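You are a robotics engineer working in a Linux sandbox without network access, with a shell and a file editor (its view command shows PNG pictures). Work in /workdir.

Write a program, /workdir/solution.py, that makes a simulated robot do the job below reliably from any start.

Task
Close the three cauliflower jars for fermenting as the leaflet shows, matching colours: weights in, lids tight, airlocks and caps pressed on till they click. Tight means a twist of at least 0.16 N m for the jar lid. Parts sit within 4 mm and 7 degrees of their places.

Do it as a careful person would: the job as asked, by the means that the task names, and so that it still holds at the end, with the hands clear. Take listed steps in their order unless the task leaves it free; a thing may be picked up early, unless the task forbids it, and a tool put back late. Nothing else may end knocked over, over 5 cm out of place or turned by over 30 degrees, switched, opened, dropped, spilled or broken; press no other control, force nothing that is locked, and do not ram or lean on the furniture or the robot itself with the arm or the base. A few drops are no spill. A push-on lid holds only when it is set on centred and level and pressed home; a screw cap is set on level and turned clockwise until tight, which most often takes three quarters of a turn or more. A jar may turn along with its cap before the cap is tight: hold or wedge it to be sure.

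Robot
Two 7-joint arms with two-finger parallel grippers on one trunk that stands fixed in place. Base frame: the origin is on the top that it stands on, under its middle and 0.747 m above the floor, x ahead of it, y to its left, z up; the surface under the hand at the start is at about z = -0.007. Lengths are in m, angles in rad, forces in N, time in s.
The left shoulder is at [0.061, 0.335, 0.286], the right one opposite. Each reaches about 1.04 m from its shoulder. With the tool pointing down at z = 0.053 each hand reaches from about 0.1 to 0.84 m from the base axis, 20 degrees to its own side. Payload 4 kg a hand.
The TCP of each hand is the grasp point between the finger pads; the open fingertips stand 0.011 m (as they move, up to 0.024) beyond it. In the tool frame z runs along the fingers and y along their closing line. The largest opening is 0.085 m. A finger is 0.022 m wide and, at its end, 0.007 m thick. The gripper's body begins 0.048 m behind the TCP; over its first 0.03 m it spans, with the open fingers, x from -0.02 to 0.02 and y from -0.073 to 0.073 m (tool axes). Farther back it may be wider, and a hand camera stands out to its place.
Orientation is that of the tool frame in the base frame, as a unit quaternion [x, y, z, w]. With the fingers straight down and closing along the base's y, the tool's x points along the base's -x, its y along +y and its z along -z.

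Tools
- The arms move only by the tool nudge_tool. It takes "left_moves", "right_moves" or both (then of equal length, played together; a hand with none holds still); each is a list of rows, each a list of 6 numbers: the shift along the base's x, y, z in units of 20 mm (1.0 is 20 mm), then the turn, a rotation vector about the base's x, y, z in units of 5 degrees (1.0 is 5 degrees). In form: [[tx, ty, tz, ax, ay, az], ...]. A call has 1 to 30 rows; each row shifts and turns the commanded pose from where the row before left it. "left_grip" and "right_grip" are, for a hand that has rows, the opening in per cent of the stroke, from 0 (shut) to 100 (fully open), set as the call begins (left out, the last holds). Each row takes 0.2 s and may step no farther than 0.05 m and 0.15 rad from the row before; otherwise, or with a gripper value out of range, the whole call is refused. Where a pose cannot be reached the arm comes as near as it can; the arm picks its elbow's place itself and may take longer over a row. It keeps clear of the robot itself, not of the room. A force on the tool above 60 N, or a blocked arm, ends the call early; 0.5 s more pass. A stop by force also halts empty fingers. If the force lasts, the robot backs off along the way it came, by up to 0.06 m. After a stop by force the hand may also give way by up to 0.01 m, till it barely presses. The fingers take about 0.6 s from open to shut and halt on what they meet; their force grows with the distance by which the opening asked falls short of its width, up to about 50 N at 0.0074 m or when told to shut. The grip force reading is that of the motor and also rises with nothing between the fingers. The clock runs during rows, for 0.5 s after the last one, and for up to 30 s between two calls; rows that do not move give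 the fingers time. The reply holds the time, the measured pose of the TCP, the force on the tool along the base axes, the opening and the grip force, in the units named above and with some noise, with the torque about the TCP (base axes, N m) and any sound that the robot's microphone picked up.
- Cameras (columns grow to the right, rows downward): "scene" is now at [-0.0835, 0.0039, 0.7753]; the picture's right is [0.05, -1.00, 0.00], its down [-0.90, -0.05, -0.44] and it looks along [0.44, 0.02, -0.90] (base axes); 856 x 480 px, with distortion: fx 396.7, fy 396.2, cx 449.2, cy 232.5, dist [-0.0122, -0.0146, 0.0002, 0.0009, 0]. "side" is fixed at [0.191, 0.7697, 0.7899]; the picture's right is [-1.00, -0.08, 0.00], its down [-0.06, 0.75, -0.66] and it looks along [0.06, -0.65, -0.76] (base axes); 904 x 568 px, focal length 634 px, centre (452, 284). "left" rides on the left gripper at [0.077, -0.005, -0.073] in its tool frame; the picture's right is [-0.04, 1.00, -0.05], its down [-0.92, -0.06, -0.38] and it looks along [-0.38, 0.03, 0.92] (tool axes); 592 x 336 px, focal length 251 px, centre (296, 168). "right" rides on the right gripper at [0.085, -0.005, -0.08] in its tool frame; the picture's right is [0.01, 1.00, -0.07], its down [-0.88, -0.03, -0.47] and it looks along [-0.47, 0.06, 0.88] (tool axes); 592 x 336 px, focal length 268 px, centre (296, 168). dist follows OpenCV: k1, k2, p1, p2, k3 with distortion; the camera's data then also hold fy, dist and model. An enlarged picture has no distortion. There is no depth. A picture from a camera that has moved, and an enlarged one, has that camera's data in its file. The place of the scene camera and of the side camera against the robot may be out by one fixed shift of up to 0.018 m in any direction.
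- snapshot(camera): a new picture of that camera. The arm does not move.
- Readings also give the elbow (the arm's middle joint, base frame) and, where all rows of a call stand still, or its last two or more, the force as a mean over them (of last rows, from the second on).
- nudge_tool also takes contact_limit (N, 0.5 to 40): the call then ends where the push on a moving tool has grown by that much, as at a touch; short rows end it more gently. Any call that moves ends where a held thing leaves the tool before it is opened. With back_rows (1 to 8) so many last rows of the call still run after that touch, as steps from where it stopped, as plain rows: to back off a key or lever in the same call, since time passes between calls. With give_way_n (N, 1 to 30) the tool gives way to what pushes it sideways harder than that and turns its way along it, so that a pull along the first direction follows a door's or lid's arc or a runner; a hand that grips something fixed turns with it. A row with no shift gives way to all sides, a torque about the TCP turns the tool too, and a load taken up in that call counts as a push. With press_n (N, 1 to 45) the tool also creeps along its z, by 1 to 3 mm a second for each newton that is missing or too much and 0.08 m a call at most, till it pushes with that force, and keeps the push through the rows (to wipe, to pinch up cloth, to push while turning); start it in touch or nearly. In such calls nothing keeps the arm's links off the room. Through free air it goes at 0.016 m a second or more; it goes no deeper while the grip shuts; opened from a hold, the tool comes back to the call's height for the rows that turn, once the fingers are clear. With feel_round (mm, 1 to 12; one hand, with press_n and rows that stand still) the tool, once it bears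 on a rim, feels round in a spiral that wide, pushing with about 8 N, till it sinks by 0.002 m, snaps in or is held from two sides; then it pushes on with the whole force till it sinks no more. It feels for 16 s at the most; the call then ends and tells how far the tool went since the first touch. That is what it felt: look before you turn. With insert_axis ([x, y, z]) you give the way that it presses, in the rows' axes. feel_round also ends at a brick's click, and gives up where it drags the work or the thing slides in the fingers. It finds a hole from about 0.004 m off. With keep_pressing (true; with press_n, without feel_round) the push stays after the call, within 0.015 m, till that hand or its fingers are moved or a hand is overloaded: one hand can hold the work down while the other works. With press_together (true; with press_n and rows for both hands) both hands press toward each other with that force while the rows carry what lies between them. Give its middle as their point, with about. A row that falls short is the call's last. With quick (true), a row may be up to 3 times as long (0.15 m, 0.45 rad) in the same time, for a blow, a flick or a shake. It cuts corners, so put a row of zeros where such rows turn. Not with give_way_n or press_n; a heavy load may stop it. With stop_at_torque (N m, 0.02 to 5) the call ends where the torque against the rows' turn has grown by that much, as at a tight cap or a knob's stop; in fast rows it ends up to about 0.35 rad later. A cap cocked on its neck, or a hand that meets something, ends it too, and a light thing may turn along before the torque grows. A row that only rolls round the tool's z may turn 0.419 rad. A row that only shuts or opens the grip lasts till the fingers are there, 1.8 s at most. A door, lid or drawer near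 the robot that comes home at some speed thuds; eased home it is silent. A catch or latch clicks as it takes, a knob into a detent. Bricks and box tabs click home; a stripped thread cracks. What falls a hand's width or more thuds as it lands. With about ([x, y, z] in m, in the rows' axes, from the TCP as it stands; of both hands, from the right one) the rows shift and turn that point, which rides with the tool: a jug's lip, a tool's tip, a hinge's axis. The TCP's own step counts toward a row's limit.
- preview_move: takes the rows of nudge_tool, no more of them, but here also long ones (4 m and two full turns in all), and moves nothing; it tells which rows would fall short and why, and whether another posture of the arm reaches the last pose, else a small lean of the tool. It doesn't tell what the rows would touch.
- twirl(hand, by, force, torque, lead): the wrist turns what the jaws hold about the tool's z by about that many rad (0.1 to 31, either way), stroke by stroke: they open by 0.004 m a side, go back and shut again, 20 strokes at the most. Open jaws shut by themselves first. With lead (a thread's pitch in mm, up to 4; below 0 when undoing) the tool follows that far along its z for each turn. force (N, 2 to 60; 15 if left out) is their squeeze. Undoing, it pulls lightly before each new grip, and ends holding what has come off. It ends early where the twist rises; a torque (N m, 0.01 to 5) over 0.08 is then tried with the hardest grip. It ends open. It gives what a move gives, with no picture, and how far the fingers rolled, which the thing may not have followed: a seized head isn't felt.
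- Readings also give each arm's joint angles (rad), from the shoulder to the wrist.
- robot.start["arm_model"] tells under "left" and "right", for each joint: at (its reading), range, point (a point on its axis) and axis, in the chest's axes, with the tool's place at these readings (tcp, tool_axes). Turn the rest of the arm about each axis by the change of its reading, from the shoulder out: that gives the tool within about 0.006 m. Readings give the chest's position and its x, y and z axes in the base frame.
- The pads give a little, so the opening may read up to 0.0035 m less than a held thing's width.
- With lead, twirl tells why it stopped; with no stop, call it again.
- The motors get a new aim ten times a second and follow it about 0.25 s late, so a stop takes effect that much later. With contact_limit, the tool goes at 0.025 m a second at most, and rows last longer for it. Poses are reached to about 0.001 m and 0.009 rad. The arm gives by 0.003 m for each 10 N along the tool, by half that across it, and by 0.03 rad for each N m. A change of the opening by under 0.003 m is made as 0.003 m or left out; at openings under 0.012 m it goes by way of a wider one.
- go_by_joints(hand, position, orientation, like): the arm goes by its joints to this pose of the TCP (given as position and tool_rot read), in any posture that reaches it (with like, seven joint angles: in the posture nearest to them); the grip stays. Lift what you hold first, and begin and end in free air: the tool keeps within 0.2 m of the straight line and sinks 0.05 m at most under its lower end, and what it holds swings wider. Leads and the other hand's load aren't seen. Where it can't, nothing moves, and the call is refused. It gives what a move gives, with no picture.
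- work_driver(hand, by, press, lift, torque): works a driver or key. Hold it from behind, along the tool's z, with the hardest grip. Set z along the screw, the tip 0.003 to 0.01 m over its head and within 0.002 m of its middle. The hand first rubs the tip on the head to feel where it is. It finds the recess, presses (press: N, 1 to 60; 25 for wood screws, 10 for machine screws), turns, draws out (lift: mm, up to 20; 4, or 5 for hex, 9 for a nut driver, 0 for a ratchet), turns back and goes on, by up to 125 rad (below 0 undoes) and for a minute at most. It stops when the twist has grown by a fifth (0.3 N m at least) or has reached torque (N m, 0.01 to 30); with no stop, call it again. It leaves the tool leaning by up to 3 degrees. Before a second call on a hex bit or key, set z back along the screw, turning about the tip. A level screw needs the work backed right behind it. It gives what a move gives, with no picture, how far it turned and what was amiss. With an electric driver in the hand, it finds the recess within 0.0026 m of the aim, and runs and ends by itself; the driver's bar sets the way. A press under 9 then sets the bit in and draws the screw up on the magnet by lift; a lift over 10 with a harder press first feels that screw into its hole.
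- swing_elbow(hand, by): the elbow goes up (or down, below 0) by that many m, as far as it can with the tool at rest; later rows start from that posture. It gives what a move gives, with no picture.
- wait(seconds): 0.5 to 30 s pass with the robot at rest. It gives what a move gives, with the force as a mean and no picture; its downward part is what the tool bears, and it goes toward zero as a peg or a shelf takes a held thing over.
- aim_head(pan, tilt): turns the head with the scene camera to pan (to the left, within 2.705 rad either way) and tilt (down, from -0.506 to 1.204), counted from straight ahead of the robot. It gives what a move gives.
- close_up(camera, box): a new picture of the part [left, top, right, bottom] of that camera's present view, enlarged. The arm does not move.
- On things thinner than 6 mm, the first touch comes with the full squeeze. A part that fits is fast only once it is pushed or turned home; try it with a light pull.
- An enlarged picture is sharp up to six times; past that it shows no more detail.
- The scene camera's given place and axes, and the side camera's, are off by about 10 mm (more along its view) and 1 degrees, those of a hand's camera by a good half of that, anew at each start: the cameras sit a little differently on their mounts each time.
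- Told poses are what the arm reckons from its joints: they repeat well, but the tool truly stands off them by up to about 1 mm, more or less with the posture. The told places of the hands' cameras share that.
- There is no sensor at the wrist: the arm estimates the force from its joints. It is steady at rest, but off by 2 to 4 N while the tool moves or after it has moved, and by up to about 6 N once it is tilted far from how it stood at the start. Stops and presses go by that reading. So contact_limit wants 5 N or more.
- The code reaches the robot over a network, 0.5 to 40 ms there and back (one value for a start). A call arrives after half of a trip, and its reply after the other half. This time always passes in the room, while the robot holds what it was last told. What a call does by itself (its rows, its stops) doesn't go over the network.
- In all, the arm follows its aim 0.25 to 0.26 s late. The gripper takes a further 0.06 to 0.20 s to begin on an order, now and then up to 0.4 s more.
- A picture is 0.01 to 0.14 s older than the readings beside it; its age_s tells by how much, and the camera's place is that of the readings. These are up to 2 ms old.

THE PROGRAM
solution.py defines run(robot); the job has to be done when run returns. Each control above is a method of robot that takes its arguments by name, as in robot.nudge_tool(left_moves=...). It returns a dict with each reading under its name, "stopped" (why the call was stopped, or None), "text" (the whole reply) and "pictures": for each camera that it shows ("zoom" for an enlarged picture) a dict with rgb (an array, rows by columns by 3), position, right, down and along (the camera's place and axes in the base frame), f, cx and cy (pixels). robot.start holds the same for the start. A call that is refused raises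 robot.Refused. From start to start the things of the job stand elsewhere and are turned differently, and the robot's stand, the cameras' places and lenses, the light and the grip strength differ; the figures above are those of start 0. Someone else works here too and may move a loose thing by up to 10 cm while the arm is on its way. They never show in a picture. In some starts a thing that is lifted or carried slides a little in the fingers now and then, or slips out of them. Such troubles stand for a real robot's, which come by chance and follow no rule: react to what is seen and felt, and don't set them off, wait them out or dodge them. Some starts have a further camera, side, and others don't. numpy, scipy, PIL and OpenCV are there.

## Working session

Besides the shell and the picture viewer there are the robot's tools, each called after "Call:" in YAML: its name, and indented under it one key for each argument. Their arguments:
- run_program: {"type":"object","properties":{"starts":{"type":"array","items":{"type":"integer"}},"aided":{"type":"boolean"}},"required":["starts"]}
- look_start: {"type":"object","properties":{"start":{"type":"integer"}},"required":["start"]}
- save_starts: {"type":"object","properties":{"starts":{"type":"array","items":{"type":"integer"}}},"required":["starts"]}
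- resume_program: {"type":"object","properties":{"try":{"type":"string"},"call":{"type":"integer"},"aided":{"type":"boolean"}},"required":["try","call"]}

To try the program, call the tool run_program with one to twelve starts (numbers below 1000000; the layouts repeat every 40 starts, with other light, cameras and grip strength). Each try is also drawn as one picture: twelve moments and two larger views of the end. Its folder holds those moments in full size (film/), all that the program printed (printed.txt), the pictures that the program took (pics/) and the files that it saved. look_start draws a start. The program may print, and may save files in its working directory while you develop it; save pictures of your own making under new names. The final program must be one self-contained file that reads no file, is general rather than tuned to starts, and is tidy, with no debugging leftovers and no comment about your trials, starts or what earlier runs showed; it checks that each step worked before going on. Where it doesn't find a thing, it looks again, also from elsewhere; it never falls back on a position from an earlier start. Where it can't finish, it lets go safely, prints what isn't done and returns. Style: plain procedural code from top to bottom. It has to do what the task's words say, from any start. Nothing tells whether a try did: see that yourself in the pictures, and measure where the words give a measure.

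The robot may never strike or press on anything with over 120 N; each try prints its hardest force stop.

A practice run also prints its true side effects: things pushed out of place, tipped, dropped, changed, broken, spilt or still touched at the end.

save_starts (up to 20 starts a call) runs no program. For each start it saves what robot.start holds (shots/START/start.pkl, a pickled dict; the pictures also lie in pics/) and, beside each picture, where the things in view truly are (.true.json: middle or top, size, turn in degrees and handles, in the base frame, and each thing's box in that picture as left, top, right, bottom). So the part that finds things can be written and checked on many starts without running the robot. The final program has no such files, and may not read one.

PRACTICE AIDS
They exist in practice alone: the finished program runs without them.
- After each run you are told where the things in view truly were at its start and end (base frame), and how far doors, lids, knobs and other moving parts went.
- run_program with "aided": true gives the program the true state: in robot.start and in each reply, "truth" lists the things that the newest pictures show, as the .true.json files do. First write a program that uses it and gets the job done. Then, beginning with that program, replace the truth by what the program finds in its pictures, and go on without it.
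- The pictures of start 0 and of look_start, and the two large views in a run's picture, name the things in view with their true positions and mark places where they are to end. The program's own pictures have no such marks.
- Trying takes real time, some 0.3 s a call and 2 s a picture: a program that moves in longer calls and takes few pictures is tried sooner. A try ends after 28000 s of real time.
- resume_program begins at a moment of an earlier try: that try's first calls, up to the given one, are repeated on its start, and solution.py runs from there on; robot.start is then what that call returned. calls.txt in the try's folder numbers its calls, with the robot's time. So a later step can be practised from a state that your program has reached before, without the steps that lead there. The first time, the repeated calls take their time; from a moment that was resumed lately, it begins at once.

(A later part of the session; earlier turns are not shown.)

```bash
cd /workdir && cat src/40_arms.py src/50_survey.py src/60_plan.py
```

```text
# ---------------------------------------------------------------- the arms

UPPER_ARM, FOREARM, WRIST = 0.4208, 0.3143, 0.3095
WIDE = 0.085
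STILL = [0.0] * 6


def call(name, **arguments):
    reply = getattr(state["robot"], name)(**arguments)
    if "left_position" in reply:
        state["now"] = reply
    state["clicked"] |= bool(re.search("heard:.*(snap|click)", reply["text"]))
    return reply


def pose(hand):
    return np.array(state["now"][hand + "_position"]), Rotation.from_quat(state["now"][hand + "_tool_rot"]).as_matrix()


def opening(hand):
    return min(max(state["now"][hand + "_gripper_width"], 0.0), WIDE)


def shoulder(hand):
    return np.array([0.06, 0.33 * SIDE[hand], 0.286])


def pointing_down(hand, position, turn):
    """Tool axes with the fingers straight down and the camera turned by that much from the side away from the shoulder."""
    return frame(-UP, level(heading(position - shoulder(hand)) + turn))


def posture(hand, position, axes):
    """The joint angles for that pose with the elbow up; where it is out of reach, they are out of their ranges."""
    wrist = position - WRIST * axes[:, 2] - shoulder(hand)
    bend = np.arccos(np.clip((wrist @ wrist - UPPER_ARM ** 2 - FOREARM ** 2) / (2 * UPPER_ARM * FOREARM), -1, 1))
    stoop = slant(unit(wrist)) - np.arctan2(FOREARM * np.sin(bend), UPPER_ARM + FOREARM * np.cos(bend))
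    rest = rot([0, -stoop - bend, 0]) @ rot(-heading(wrist) * UP) @ axes
    twist = wrap(heading(rest[:, 2]), np.pi)
    flex = np.arctan2(rest[:, 2] @ level(twist), rest[2, 2])
    roll = heading(rot([0, -flex, 0]) @ rot(-twist * UP) @ rest[:, 0])
    side = -SIDE[hand]
    return np.array([side * heading(wrist), stoop, 0.0, bend, side * twist, flex, side * wrap(np.pi - roll)])


def in_range(joints):
    return 0.5 < joints[3] < 2.5 and np.all(np.abs(joints) < [1.7, 2.0, 1.0, 2.5, 2.0, 1.95, 2.9])


def tool_at(hand, joints):
    """The pose of the TCP in a posture with the elbow up."""
    side = -SIDE[hand]
    upper = rot(side * joints[0] * UP) @ rot([0, joints[1], 0])
    fore = upper @ rot([0, joints[3], 0])
    axes = fore @ rot(side * joints[4] * UP) @ rot([0, joints[5], 0]) @ rot((np.pi - side * joints[6]) * UP)
    return shoulder(hand) + (UPPER_ARM * upper + FOREARM * fore + WRIST * axes)[:, 2], axes


def nudge(hand, rows, grip=None, **limits):
    """Play rows with one hand; give the reason if they were stopped."""
    if grip is not None:
        limits[hand + "_grip"] = float(np.clip(100 * grip / WIDE, 0, 100))
    return call("nudge_tool", **{hand + "_moves": np.array(rows, float).tolist()}, **limits)["stopped"]


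def move(hand, position, axes, grip=None, pace=0.04, **limits):
    """Move straight toward a pose, by the pace in each row; give the reason if the move was stopped."""
    here, now = pose(hand)
    way, turn = position - here, rotvec(axes @ now.T)
    count = int(min(max(norm(way) / pace, norm(turn) / 0.12) + 1, 30))
    return nudge(hand, [np.r_[way / 0.02, np.degrees(turn) / 5] / count] * count, grip, **limits)


def reach(hand, position, axes, grip=None, within=0.003):
    """Move straight to a pose through free air."""
    for _ in range(4):
        here, now = pose(hand)
        if grip is None and norm(position - here) < within and norm(rotvec(axes @ now.T)) < 15 * within:
            return
        if stopped := move(hand, position, axes, grip):
            raise Trouble(stopped)
        grip = None
    if norm(position - pose(hand)[0]) > 0.004:
        raise Trouble("the arm falls short")


def set_grip(hand, width):
    nudge(hand, [STILL], width)


def carried(hand, position, axes):
    """The hand's load as it would stand with the TCP in that pose, as a list of one thing or none."""
    return [{**thing, "pos": position + axes @ thing["hold"][0], "axes": axes @ thing["hold"][1]}
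            for thing in state["things"] if thing.get("hand") == hand]


def bulk(hand, position, axes, width):
    """Points all through the hand and round its load, with the TCP in that pose."""
    load = [thing["pos"] + fixed_edges(thing["kind"])[::3, :3] @ thing["axes"].T for thing in carried(hand, position, axes)]
    return np.vstack([position + hand_dots(round(width, 3)) @ axes.T] + load)


def standing(*but):
    """The things on the table, but these."""
    return [thing for thing in state["things"] if not thing.get("hand") and not any(thing is other for other in but)]


def travel(hand, position, axes, grip=None, within=0.003):
    """Go to a pose by way of the free air over the things."""
    solids = solids_of(standing()) + state["leaflet"]
    ends, width = (pose(hand), (position, axes)), opening(hand)
    floor = max([0.06] + [point_on(thing, length_of(thing["kind"]))[2] for thing in standing()]) + 0.03
    for floor in floor + np.arange(0, 0.3, 0.02):
        start, goal = ((at + max(floor - bulk(hand, at, way, width)[:, 2].min(), 0) * UP, way) for at, way in ends)
        route = np.linspace(posture(hand, *start), posture(hand, *goal), 14)
        swept = np.array([bulk(hand, *tool_at(hand, joints), width)[::2] for joints in route])
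        if distance_to(solids, swept).min() > 0.025 and swept[..., 2].min() > 0.07:
            break
    reach(hand, *start, within=0.01)
    try:
        stopped = call("go_by_joints", hand=hand, position=goal[0].tolist(), like=route[-1].tolist(),
                       orientation=Rotation.from_matrix(axes).as_quat().tolist())["stopped"]
    except state["robot"].Refused as refusal:
        stopped = str(refusal)
    if stopped:
        raise Trouble(stopped)
    reach(hand, position, axes, grip, within)


def parking(hand):
    position = np.array([0.3, 0.04 + 0.39 * SIDE[hand], 0.32])
    return position, frame(-UP, level(0))


def park(hand):
    if norm(pose(hand)[0] - parking(hand)[0]) > 0.01:
        travel(hand, *parking(hand))


def eye_of(hand, position, axes):
    return position + axes @ state["camera"][hand]["offset"]


def look(hand, point=None, size=1.0):
    """A view from the hand's camera, enlarged so that it is that high at the point."""
    camera, (position, axes) = state["camera"][hand], pose(hand)
    corner, box = np.zeros(2), camera["size"]
    if point is not None:
        local = (point - eye_of(hand, position, axes)) @ axes @ camera["axes"]
        box = box * np.clip(camera["f"] * size / local[2] / box[1], 0.2, 1)
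        corner = np.clip(camera["f"] * local[:2] / local[2] + (camera["size"] - box) / 2, 0, camera["size"] - box)
    picture = call("close_up", camera=hand, box=np.r_[corner, corner + box].tolist())["pictures"]["zoom"]
    return make_view(picture, hand, *pose(hand), opening(hand))


def begin(robot):
    state.clear()
    state.update(robot=robot, now=robot.start, clicked=False, table=-0.005, things=[], boards=[], leaflet=[],
                 camera={}, mount={hand: np.zeros(6) for hand in SIDE})
    for hand in SIDE:
        picture, (position, axes) = robot.start["pictures"][hand], pose(hand)
        state["camera"][hand] = {"offset": (picture["position"] - position) @ axes, "f": picture["f"],
                                 "axes": axes.T @ np.column_stack([picture[key] for key in ("right", "down", "along")]),
                                 "size": np.array(picture["rgb"].shape[1::-1], float)}


# ---------------------------------------------------------------- taking stock

STEPS = ("jar", "weight", "lid", "airlock", "cap")
SEAT = {"jar": 0.014, "weight": 0.103, "lid": 0.109, "airlock": 0.1275, "cap": 0.1875}  # the foot's height at the end


def look_round(hand, place):
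    """Four views from over that place, with the wrist a quarter turn further for each."""
    position = np.r_[np.clip(place[:2], [0.3, -0.31], [0.4, 0.36]), 0.3]
    way = 1 if SIDE[hand] * state["now"][hand + "_joint angles"][6] < 0 else -1
    travel(hand, position, pointing_down(hand, position, way * 0.75 * np.pi), WIDE)
    views = [look(hand)]
    for _ in range(3):
        nudge(hand, [[0, 0, 0, 0, 0, -4.5 * way]] * 4 + [STILL])
        views.append(look(hand))
    return views


def look_aslant(hand):
    """Two views straight down on the hand's side of the table, for which the tool leans."""
    views, camera = [], state["camera"][hand]
    for y in (0.38, 0.2):
        eye = np.array([0.33, y * SIDE[hand], 0.4])
        way = 1 if (SIDE[hand] * state["now"][hand + "_joint angles"][6] < 0) == (y > 0.3) else -1
        axes = pointing_down(hand, eye, 1.4 * way) @ rot(swing(camera["axes"][:, 2], UP))
        travel(hand, eye - axes @ camera["offset"], axes)
        views.append(look(hand))
    return views


def things_of(kind):
    return [thing for thing in state["things"] if thing["kind"] == kind]


def missing(kind):
    """The colours in which no part of that kind is known; the weights have none."""
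    colours = [thing["colour"] for thing in things_of(kind)]
    return [None] * (3 - len(colours)) if kind == "weight" else [colour for colour in COLOURS if colour not in colours]


def find_missing(survey, kinds=("lid", "jar", "cap", "weight", "airlock")):
    for kind in kinds:
        if missing(kind):
            state["things"] += find(kind, missing(kind), survey, standing())


def first_survey():
    """Calibrate the cameras and find everything on the table."""
    views = []
    for hand in sorted(SIDE, key=lambda hand: abs(pose(hand)[0][1])):
        position, axes = pose(hand)
        reach(hand, np.r_[position[:2], max(position[2], 0.32)], axes)
        views += look_round(hand, [0.34, 0.33 * SIDE[hand]])
    for hand in SIDE:
        views += look_aslant(hand) + look_round(hand, [0.38, 0.06])
        park(hand)
    cloud, survey = calibrate(views), {"views": views}
    things = state["things"] = find_holder(survey)
    if not things:
        raise Trouble("the jar holder isn't to be seen")
    state["table"] = things[0]["pos"][2] = things[0]["pos"][2] + 0.0007  # its top edges are rounded
    things += find_slab("press", survey, things)
    for kind in ("large board", "small board"):
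        state["boards"] += find_slab(kind, survey, things + state["boards"])
    find_missing(survey, ("lid", "jar", "cap", "weight"))
    stands = [{**board, "kind": "stands"} for board in state["boards"] if board["kind"] == "large board"]
    things += best_fit(quarter_turns(stands), survey, things)
    find_missing(survey, ("airlock",))
    state["leaflet"] = find_leaflet(cloud, things)


def seat(kind, colour):
    """The part of that kind as it is to stand in the end on the jar of that colour."""
    holder = things_of("holder")[0]
    return make_thing(kind, holder["pos"] + holder["axes"] @ [POCKETS[colour], 0, SEAT[kind]], holder["axes"])


def follow_holder(survey):
    """If the holder has been moved, move what it holds along with it."""
    holder = things_of("holder")[0]
    for found in find_holder(survey):
        change = np.r_[(found["pos"] - holder["pos"])[:2], 0, rotvec(found["axes"] @ holder["axes"].T)]
        if norm(change[:3]) > 0.003 or norm(change[3:]) > 0.03:
            for thing in [thing for thing in state["things"] if thing.get("jar")] + [holder]:
                thing.update(shifted(thing, holder["pos"], change))


def take_stock(place):
    """Look for the loose parts anew, first round that place and then all over the table, till none is missing."""
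    views = []
    for place in [place] + sorted([(0.34, 0.33), (0.34, -0.3), (0.36, 0.03)], key=lambda other: abs(other[1] - place[1])):
        hand = "left" if place[1] > 0 else "right"
        park(OTHER[hand])
        views += look_round(hand, place)
        survey = {"views": views}
        follow_holder(survey)
        for thing in [thing for thing in standing() if thing["kind"] in STEPS and not thing.get("jar")]:
            if len(nearest_views(views, middle_of(thing), 3)) == 3:
                fit = fit_loose(thing, views, solids_of(standing(thing)))
                if fit["match"] > ENOUGH[thing["kind"]]:
                    thing.update(fit)
                else:
                    state["things"] = standing(thing)
        find_missing(survey)
        if not any(missing(kind) for kind in STEPS):
            return


# ---------------------------------------------------------------- choosing how to hold a part

# How wide each part is between the pads, and how far over its foot the pads end.
GRIP = {"jar": (0.058, 0.055), "weight": (0.015, 0.0105), "lid": (0.055, 0.004), "airlock": (0.031, 0.044), "cap": (0.038, 0.003)}


def upright_grasps(thing, leans=(0, 0.12, 0.24, 0.36, 0.48, 0.6)):
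    """Grasps from the part's top, with the tool leaning by these angles about its closing line."""
    width, height = GRIP[thing["kind"]]
    axis, count = thing["axes"][:, 2], 4 if thing["kind"] == "jar" else 24
    for turn, lean, side in itertools.product(np.arange(count) * 2 * np.pi / count, leans, (1, -1)):
        if lean > 0 or side > 0:
            toward = thing["axes"] @ level(turn)
            axes = frame(-np.cos(lean) * axis - np.sin(lean) * toward, side * toward)
            lowest = point_on(thing, height) + (0.011 - 0.012 * np.sin(lean)) * toward
            position = lowest - axes @ [0.011 * side, 0, fingertip(width)]
            yield {"pos": position, "axes": axes, "width": width, "cost": 2 * lean, "way": "upright"}


def lying_grasps(thing):
    """Grasps of a lying airlock: across its body or, where that is hemmed in, by its two ends."""
    axis = thing["axes"][:, 2]
    for side, roll in itertools.product((1, -1), (0, 0.25, -0.25)):
        down = -rot(roll * axis) @ frame(axis, UP)[:, 0]
        for along, lean in itertools.product((0.029, 0.036, 0.044, 0.052), (0, 0.2, -0.2, 0.4, -0.4)):
            axes = frame(down + lean * axis, -side * axis)
            position = point_on(thing, along) + (0.007 - fingertip(0.031)) * axes[:, 2]
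            cost = 2 * abs(roll) + 2 * abs(lean) + 30 * (along - 0.029) + 0.3 * (side < 0)
            yield {"pos": position, "axes": axes, "width": 0.031, "cost": cost, "way": "across"}
        axes = frame(down, side * np.cross(axis, down))
        position = middle_of(thing) + (0.0125 - 0.011 * abs(roll) - fingertip(0.069)) * down
        yield {"pos": position, "axes": axes, "width": 0.069, "cost": 4 + 2 * abs(roll), "way": "ends"}


def crowding(hand, position, axes, widths, things):
    """The cost of the hand's nearness, at these openings, to the things, the table and the other hand."""
    points = position + np.vstack([hand_dots(round(width, 3)) for width in widths]) @ axes.T
    solids = solids_of(things) + state["leaflet"] + placed(HAND_BODY + fingers(WIDE), *parking(OTHER[hand]))
    solids = [solid for solid in solids if norm((solid[0] - position)[:2]) < norm(solid[2]) + 0.3]
    floor = min(points[:, 2].min() - state["table"], distance_to(solids_of(state["boards"]), points).min())
    gap = min(distance_to(solids, points).min(), 10 * floor - 0.01 if floor > 0.001 else floor - 0.001)
    # The room is known to be free only as far out as things stand on the table.
    limit = np.min([thing["pos"][1] for thing in state["boards"] + things_of("press")] + [-0.3]) - 0.09
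    beyond = max(limit - points[:, 1].min(), 0)
    return np.interp(gap, [-0.02, 0, 0.002, 0.004, 0.012], [60, 10, 3, 1, 0]) + 40 * beyond


def strain(hand, position, axes):
    """The cost of that pose for the arm."""
    postures = [posture(hand, position + rise * UP, axes) for rise in (-0.003, 0.1)]
    if not all(in_range(joints) for joints in postures):
        return 1000
    roll = postures[0][6]
    return slant(-axes[:, 2]) + 0.05 * abs(roll) + 0.05 * abs(roll - state["now"][hand + "_joint angles"][6])


def lookout(thing, grasp):
    """Where the TCP waits over a grasp while the camera checks the part."""
    top = (thing["pos"] + fixed_edges(thing["kind"])[:, :3] @ thing["axes"].T)[:, 2].max()
    lowest = (grasp["pos"] + hand_dots(grasp["width"]) @ grasp["axes"].T)[:, 2].min()
    return grasp["pos"] + (max(top + 0.015, state["table"] + 0.05) - lowest) * UP


def choose_grasp(hand, thing, grasps):
    """The grasp that is easiest, clearest of other things and unlike those that have failed."""
    options = []
    for grasp in grasps:
        failed = sum(3 * abs(grasp["axes"][:, 1] @ axes[:, 1]) ** 8 * np.exp(-norm(grasp["pos"] - at) / 0.015)
                     for at, axes in state.setdefault("failed", []))
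        cost = grasp["cost"] + strain(hand, grasp["pos"], grasp["axes"]) + failed
        options += [{**grasp, "open": grasp["width"] + gap, "cost": cost + extra} for gap, extra in ((0.016, 0), (0.008, 0.5))]
    best = {"cost": 40}
    for grasp in sorted(options, key=lambda grasp: grasp["cost"]):
        if grasp["cost"] >= best["cost"]:
            break
        grasp["cost"] += crowding(hand, grasp["pos"], grasp["axes"], (grasp["width"], grasp["open"]), standing(thing, *under(thing)))
        if grasp["cost"] < best["cost"]:
            eye = eye_of(hand, lookout(thing, grasp), grasp["axes"])
            grasp["cost"] += 4 * hidden(edges(thing, eye)[0], eye, solids_of(standing(thing, *under(thing))), 0.0).mean()
            best = min(best, grasp, key=lambda grasp: grasp["cost"])
    if "pos" not in best:
        raise Trouble("there is no room for the fingers")
    return best


def under(thing):
    """The parts on the same jar as this one."""
    return [other for other in state["things"] if thing.get("jar") and other.get("jar") == thing["jar"]]


def tool_for(thing, goal):
    """The pose of the TCP that brings the held thing to the goal's pose."""
    axes = goal["axes"] @ thing["hold"][1].T
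    return goal["pos"] - axes @ thing["hold"][0], axes


def choose_turn(hand, thing, goal, things):
    """The goal, turned about its axis as suits the arm and leaves room among the things for the hand."""
    def cost(goal):
        position, axes = tool_for(thing, goal)
        return strain(hand, position, axes) + crowding(hand, position, axes, (opening(hand) + 0.012,), things)

    count = 4 if thing["kind"] == "jar" else 16
    return min(({**goal, "axes": goal["axes"] @ rot(2 * np.pi * k / count * UP)} for k in range(count)), key=cost)
```

```bash
cd /workdir && cat src/70_handle.py src/80_job.py dev/trace.py
```

```text
# ---------------------------------------------------------------- handling a part

TOUCH = 7  # N


def view_of(hand, thing):
    return look(hand, middle_of(thing), 0.06 + length_of(thing["kind"]))


def check(thing, views, others, spread):
    """The thing's pose as the views show it, close to where it is thought to be."""
    fit = refine(search(thing, views, others, middle_of(thing), spread, 3), views, others, spread, 0.0012)
    if fit["match"] < 0.75 * ENOUGH[thing["kind"]]:
        raise Trouble(f"the {thing['kind']} isn't where it should be")
    return fit


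def take_hold(hand, thing):
    """Note how the thing lies in the hand."""
    position, axes = pose(hand)
    thing.update(hand=hand, hold=((thing["pos"] - position) @ axes, axes.T @ thing["axes"]))


def check_hold(thing):
    """See whether the thing has slid in the fingers, and how it lies in them now."""
    hand = thing["hand"]
    position, axes = pose(hand)
    thing.update(carried(hand, position, axes)[0])
    if opening(hand) < 0.006:
        raise Trouble("it has slipped out of the fingers")
    views = [view_of(hand, thing)]
    kept = refine(thing, views, [], slack([0.001, 0.0003, 0.0002], 0.002, axes), 0.0012)
    spread = slack([0.004, 0.0003, 0.004], [0.01, 0.12, 0.01], axes)
    slid = refine(search(thing, views, [], position, spread, 5), views, [], spread, 0.0012)
    thing.update(slid if slid["match"] > kept["match"] + 0.06 else kept)
    if thing["match"] < 0.6 * ENOUGH[thing["kind"]]:
        raise Trouble("it lies askew in the fingers")
    take_hold(hand, thing)


def close_on(hand, thing, grasp):
    """Go from the lookout into the grasp, which moves with the part as the camera now sees it, and shut the fingers."""
    lying = slant(thing["axes"][:, 2]) > 1
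    spread = slack([0.003, 0.003, 0], [0, 0, 0.1 * (lying or thing["kind"] == "jar")])
    fit = check(thing, [view_of(hand, thing)], solids_of(standing(thing)), spread)
    turn = fit["axes"] @ thing["axes"].T
    position, axes = fit["pos"] + turn @ (grasp["pos"] - thing["pos"]), turn @ grasp["axes"]
    thing.update(fit)
    if norm(position - grasp["pos"]) > 0.006:
        raise Trouble("it has been moved")
    reach(hand, np.r_[position[:2], pose(hand)[0][2]], axes, within=0.0006)
    if move(hand, position, axes, pace=0.004, contact_limit=TOUCH):
        if pose(hand)[0][2] > position[2] + 0.003:
            state["failed"].append((position, axes))
            raise Trouble("a finger has met something")
        position = pose(hand)[0] + 0.002 * UP
    reach(hand, position, axes, within=0.0006)
    set_grip(hand, 0)
    if abs(opening(hand) - grasp["width"]) > 0.004:
        state["failed"].append((position, axes))
        set_grip(hand, grasp["open"])
        raise Trouble("the fingers have missed it")


def pick(thing):
    """Pick up a loose part; give the way in which it is held."""
    hand = "left" if thing["pos"][1] > 0 else "right"
    grasp = choose_grasp(hand, thing, upright_grasps(thing) if slant(thing["axes"][:, 2]) < 0.8 else lying_grasps(thing))
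    park(OTHER[hand])
    travel(hand, lookout(thing, grasp), grasp["axes"], grasp["open"])
    close_on(hand, thing, grasp)
    take_hold(hand, thing)
    return grasp["way"]


def let_go(thing, gap=0.012, back=None):
    """Open the fingers by that gap and draw the hand back, straight up unless told otherwise."""
    hand = thing["hand"]
    position, axes = pose(hand)
    thing.update(carried(hand, position, axes)[0], hand=None)
    set_grip(hand, opening(hand) + gap)
    reach(hand, position + (0.03 * UP if back is None else back), axes)


def put_aside(thing):
    """Set the held thing down, as it lies in the hand, on the nearest flat and free spot."""
    hand = thing["hand"]
    position, axes = pose(hand)
    spots = np.dstack([PLAN, np.full(CELLS, state["table"] + BOARD / 2)])[::5, ::5].reshape(-1, 3)
    spots = spots[(np.abs(spots[:, 0] - 0.35) < 0.15) & (np.abs(spots[:, 1] - 0.16 * SIDE[hand]) < 0.2)]
    room = distance_to(solids_of(standing()) + state["leaflet"], spots + 0.01 * UP)
    ring = np.array([0.045 * level(k * np.pi / 6) for k in range(12)])
    on_board = (distance_to(solids_of(state["boards"]), spots[:, None] + ring) < 0).mean(1)
    awkward = (on_board % 1 > 0) | (norm((spots - shoulder(hand))[:, :2]) < 0.27)
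    best = np.argmin(norm(spots - position) - 20 * np.minimum(room, 0.065) + awkward)
    lowest = bulk(hand, np.zeros(3), axes, opening(hand))[:, 2].min()
    goal = np.r_[spots[best, :2], state["table"] + BOARD * np.ceil(on_board[best]) - lowest]
    travel(hand, goal + 0.02 * UP, axes)
    move(hand, goal - 0.01 * UP, axes, pace=0.002, contact_limit=TOUCH)
    let_go(thing)


def hand_over(thing):
    """Pass a part that is held across its axis to the other hand, which takes it from its top."""
    giver, taker = thing["hand"], OTHER[thing["hand"]]
    axis = unit([0, SIDE[taker], 1])
    own_z = thing["hold"][1][2]
    goal = make_thing(thing["kind"], [0.36, -0.07 * SIDE[taker], 0.31], frame(axis, -UP) @ rot(-heading(own_z) * UP))
    travel(giver, *tool_for(thing, goal))
    check_hold(thing)
    width, height = GRIP[thing["kind"]]
    across = pose(giver)[1][:, 1]
    axes = frame(-thing["axes"][:, 2], across * np.sign(across[0]))
    position = point_on(thing, height + fingertip(width))
    travel(taker, position - 0.12 * axes[:, 2], axes)
    reach(taker, position - 0.04 * axes[:, 2], axes, width + 0.014)
    check_hold(thing)
    position = point_on(thing, height + fingertip(width))
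    reach(taker, position - 0.04 * axes[:, 2], axes, within=0.0006)
    if move(taker, position, axes, pace=0.004, contact_limit=TOUCH):
        raise Trouble("the other hand can't get round it")
    set_grip(taker, 0)
    if abs(opening(taker) - width) > 0.004:
        raise Trouble("the other hand has missed it")
    let_go(thing, back=-0.06 * pose(giver)[1][:, 2])
    thing.update(pos=pose(taker)[0] + (height + fingertip(width)) * pose(taker)[1][:, 2], axes=pose(taker)[1] * [1, -1, -1])
    take_hold(taker, thing)
    park(giver)


# ---------------------------------------------------------------- the job

# For each part: how far over its final height it rests when it is only set on, and how far it has gone in by then.
FIT = {"jar": (0.0, 0.022), "weight": (0.0, 0.021), "lid": (0.006, 0.009), "airlock": (0.001, 0.0115), "cap": (0.001, 0.008)}
GOES_ON = {"weight": "jar", "lid": "jar", "airlock": "lid", "cap": "airlock"}


def on_jar(kind, colour):
    return next((thing for thing in things_of(kind) if thing.get("jar") == colour), None)


def aim(thing, colour, goal):
    """The goal for the held part, as the hand's camera sees what it goes on."""
    hand, kind = thing["hand"], thing["kind"]
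    base = on_jar(GOES_ON[kind], colour) if kind in GOES_ON else things_of("holder")[0]
    views = [look(hand, goal["pos"] + FIT[kind][1] * UP, 0.2 if kind == "jar" else 0.09)]
    others = solids_of(standing(base) + carried(hand, *pose(hand)))
    base.update(check(base, views, others, slack([0.002, 0.002, 0], [0, 0, 0.02] if kind == "jar" else 0.003)))
    if kind == "jar":
        rest = seat(kind, colour)
        turn = wrap(heading(rest["axes"][:, 0]) - heading(goal["axes"][:, 0]), np.pi / 2)
        return {**goal, "pos": rest["pos"], "axes": rot(turn * UP) @ goal["axes"]}
    return {**goal, "pos": np.r_[point_on(base, length_of(base["kind"]))[:2], goal["pos"][2]]}


def set_on(thing, colour):
    """Bring the held part to its place and lower it till it rests there."""
    hand, kind = thing["hand"], thing["kind"]
    proud, depth = FIT[kind]
    goal = seat(kind, colour)
    goal["pos"] += proud * UP
    goal = choose_turn(hand, thing, goal, [other for other in standing() if other.get("jar") != colour])
    for attempt, (x, y) in enumerate([(0, 0), (0, 0), (1, 0), (-1, 0), (0, 1), (0, -1)]):
        position, axes = tool_for(thing, goal)
        ahead = unit(axes[:, 0] * [1, 1, 0])
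        (reach if attempt else travel)(hand, position + (depth + 0.04) * UP - 0.03 * ahead, axes)
        check_hold(thing)
        goal = aim(thing, colour, goal)
        position, axes = tool_for(thing, goal)
        position += 0.002 * (x * ahead + y * np.cross(UP, ahead))
        reach(hand, position + (depth + 0.008) * UP, axes, within=0.0004)
        touched = move(hand, position - 0.004 * UP, axes, pace=0.002, contact_limit=TOUCH)
        if opening(hand) < 0.006:
            raise Trouble("it has slipped out of the fingers")
        if pose(hand)[0][2] - position[2] < 0.5 * depth:
            thing["jar"] = colour
            return
        reach(hand, position + (depth + 0.02) * UP, axes)
    raise Trouble("it doesn't go in")


def press(hand):
    """Press down, harder each time, till there is a click."""
    position, axes = pose(hand)
    for force in (22, 33, 45, 45):
        nudge(hand, [STILL] * 8, press_n=force)
        if state["clicked"]:
            return
    raise Trouble("there was no click")


def tighten(hand, lid):
    """Take the lid from straight above and screw it down."""
    lid.update(pos=np.r_[lid["pos"][:2], seat("lid", lid["jar"])["pos"][2] + FIT["lid"][0]], axes=np.eye(3))
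    grasp = choose_grasp(hand, lid, upright_grasps(lid, (0,)))
    travel(hand, lookout(lid, grasp), grasp["axes"], grasp["open"])
    close_on(hand, lid, grasp)
    for _ in range(3):
        if "torque asked" in call("twirl", hand=hand, by=14, force=30, torque=0.35, lead=4)["text"]:
            break
    else:
        raise Trouble("it doesn't get tight")
    lid["pos"] = lid["pos"] - FIT["lid"][0] * UP


def press_cap(hand, cap):
    """Press on the middle of the cap with the shut fingertips."""
    cap.update(pos=np.r_[cap["pos"][:2], seat("cap", cap["jar"])["pos"][2] + FIT["cap"][0]], axes=np.eye(3))
    axes = frame(-UP, pose(hand)[1][:, 0])
    reach(hand, point_on(cap, 0.065), axes)
    set_grip(hand, 0.003)
    cap.update(check(cap, [view_of(hand, cap)], [], slack([0.002, 0.002, 0], 0)))
    position = point_on(cap, length_of("cap") + fingertip(0.003))
    reach(hand, position + 0.003 * UP, axes, within=0.0006)
    press(hand)
    reach(hand, position + 0.03 * UP, axes)


def fit_part(kind, colour):
    """Fetch a part and fit it for the jar of that colour."""
    loose = [thing for thing in things_of(kind) if thing["colour"] in (colour, None) and not thing.get("jar")]
    if not loose:
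        raise Trouble("it isn't to be seen")
    thing = state["part"] = loose[0]
    way = pick(thing)
    if way == "ends":
        put_aside(thing)
        way = pick(thing)
    if way == "across":
        hand_over(thing)
    hand, state["clicked"] = thing["hand"], False
    set_on(thing, colour)
    if kind == "airlock":
        press(hand)
    let_go(thing, 0.005 if kind == "weight" else 0.012)
    if kind == "lid":
        tighten(hand, thing)
    elif kind == "cap":
        press_cap(hand, thing)
    thing.update(pos=np.r_[thing["pos"][:2], seat(kind, colour)["pos"][2]], axes=seat(kind, colour)["axes"], done=True)


def recover():
    """Free the hands after a trouble and find the parts again."""
    for hand in SIDE:
        position, axes = pose(hand)
        for thing in [thing for thing in state["things"] if thing.get("hand") == hand]:
            thing.update(carried(hand, position, axes)[0])
            if opening(hand) < 0.006:
                thing["hand"] = None
    for thing in [thing for thing in state["things"] if thing.get("hand")]:
        park(OTHER[thing["hand"]])
        put_aside(thing)
    state["things"] = standing(state["part"])
    take_stock(state["part"]["pos"])


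def run(robot):
    begin(robot)
    first_survey()
    if any(missing(kind) for kind in STEPS):
        take_stock((0.36, -0.2))
    for kind, colour in itertools.product(STEPS, COLOURS):
        for attempt in range(3):
            try:
                fit_part(kind, colour)
                break
            except Trouble as trouble:
                print(f"The {kind} for the {colour} jar: {trouble}.")
                recover()
        else:
            break
    for hand in SIDE:
        park(hand)


# ======== development harness ========
import sys as _sys, os as _os, pickle as _pickle, time as _time, traceback as _tb
np.set_printoptions(precision=1, suppress=True, linewidth=220)
cv2.setNumThreads(1)
_D = {'n': 0, 'k': 0, 'truth': [], 'out': None}
def _log(*a): print('%4d %6.1f' % (_D['n'], state['now']['time']), *a, file=_D['out'])
def _kind(t):
    n = t['name']
    return 'holder' if 'holder' in n else 'lid' if 'lid' in n else 'cap' if 'cap' in n else 'weight' if 'weight' in n else 'airlock' if n == 'airlock' else 'jar' if 'jar' in n else n
def _err(t):
    c = [x for x in _D['truth'] if _kind(x) == t['kind']]
    s = 'm%.2f t%.0f' % (t.get('match', 0), np.degrees(slant(t['axes'][:, 2])))
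    if not c: return s + ' at %s' % (middle_of(t) * 1000).round()
    x = min(c, key=lambda x: norm(x['centre'] - middle_of(t)))
    return s + '/%d e%s' % (x['tilt'], (middle_of(t) - x['centre']) * 1000)
def _save(tag, **k):
    _D['k'] += 1
    if 'views' in k: k['views'] = [{**{a: b for a, b in v.items() if a not in ('tones', 'field', 'worth', 'rgb')}, 'png': cv2.imencode('.png', v['rgb'])[1]} for v in k['views']]
    _pickle.dump({**k, 'truth': _D['truth'], 'state': {a: b for a, b in state.items() if a not in ('robot', 'now')}}, open('v%04d_%s.pkl' % (_D['n'], tag), 'wb'))
def _wrap(name):
    def deco(f):
        g = globals()[name]; globals()[name] = lambda *a, **k: f(g, *a, **k)
    return deco
@_wrap('call')
def _(g, name, **k):
    _D['n'] += 1
    r = g(name, **k)
    if r.get('truth') and name == 'close_up': _D['truth'] = r['truth']
    extra = [l[:200] for l in r['text'].split('\n') if not l.startswith(('left_', 'right_', 'chest', 'head', 'time', 'left joints', 'right joints', 'truth', 'stops so', 'stopped in'))]
    h = k.get('hand') or ('left' if 'left_moves' in k else 'right')
    if name != 'close_up' and (r['stopped'] or 'heard' in r['text'] or name == 'twirl' or 'press_n' in k):
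        _log('     ', name, h, k.get('press_n', ''), np.array(r[h + '_position']) * 1000, 'F', np.array(r[h + '_force']), 'w', r[h + '_gripper_width'], *[e.replace('the force on the tool changed by as much as was asked', 'touch') for e in extra])
    return r
@_wrap('look')
def _(g, *a, **k):
    _D['view'] = g(*a, **k); return _D['view']
@_wrap('check')
def _(g, thing, views, others, spread, *a):
    f = None
    try:
        f = g(thing, views, others, spread, *a); _log('   check', thing['kind'], 'd', (middle_of(f) - middle_of(thing)) * 1000, _err(f)); return f
    except Trouble: _log('   check FAILED', thing['kind'], _err(thing)); raise
    finally: _save('check', views=views, thing=thing, fit=f, others=others, spread=spread)
@_wrap('check_hold')
def _(g, thing, *a):
    h = thing['hold']; before = carried(thing['hand'], *pose(thing['hand']))[0]
    try: return g(thing, *a)
    finally:
        _log('   hold', thing['kind'], 'd', (thing['hold'][0] - h[0]) * 1000, np.degrees(rotvec(thing['hold'][1] @ h[1].T)), _err(thing), 'w', opening(thing['hand']))
        _save('hold', views=[_D['view']], thing=before, fit=thing, others=[], pose=pose(thing['hand']))
@_wrap('choose_grasp')
def _(g, hand, thing, *a):
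    t = _time.process_time(); r = g(hand, thing, *a)
    _log('   grasp', hand, r['way'], 'at', r['pos'] * 1000, 'lean %.0f open %.3f cost %.1f cpu %.1f' % (np.degrees(slant(-r['axes'][:, 2])), r['open'], r['cost'], _time.process_time() - t)); return r
@_wrap('find_missing')
def _(g, survey, *a):
    old = list(state['things']); g(survey, *a)
    _D['truth'] = list({(t['name'], tuple(t['centre'])): t for v in survey['views'] for t in v.get('truth', [])}.values())
    new = [t for t in state['things'] if not any(t is o for o in old)]
    _log('   found', *(['%s %s %s;' % (t['kind'], t['colour'], _err(t)) for t in new] if len(new) < 5 else [len(new)]), 'missing', [(k, missing(k)) for k in STEPS if missing(k)])
    _save('survey', views=survey['views'])
@_wrap('make_view')
def _(g, *a): return {**g(*a), 'truth': _D['truth']}
@_wrap('fit_part')
def _(g, kind, colour, *a):
    _log('PART', kind, colour, 'cpu %.0f' % _time.process_time()); _save('part')
    try: return g(kind, colour, *a)
    except Trouble as e: _log('TROUBLE', kind, colour, e, [f.name for f in _tb.extract_tb(e.__traceback__) if f.name not in ('_', '<lambda>')]); raise
@_wrap('run')
def _(g, robot):
    _D['out'] = open('out.txt', 'w', buffering=1)
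    g(robot); _log('END cpu %.0f' % _time.process_time())
```

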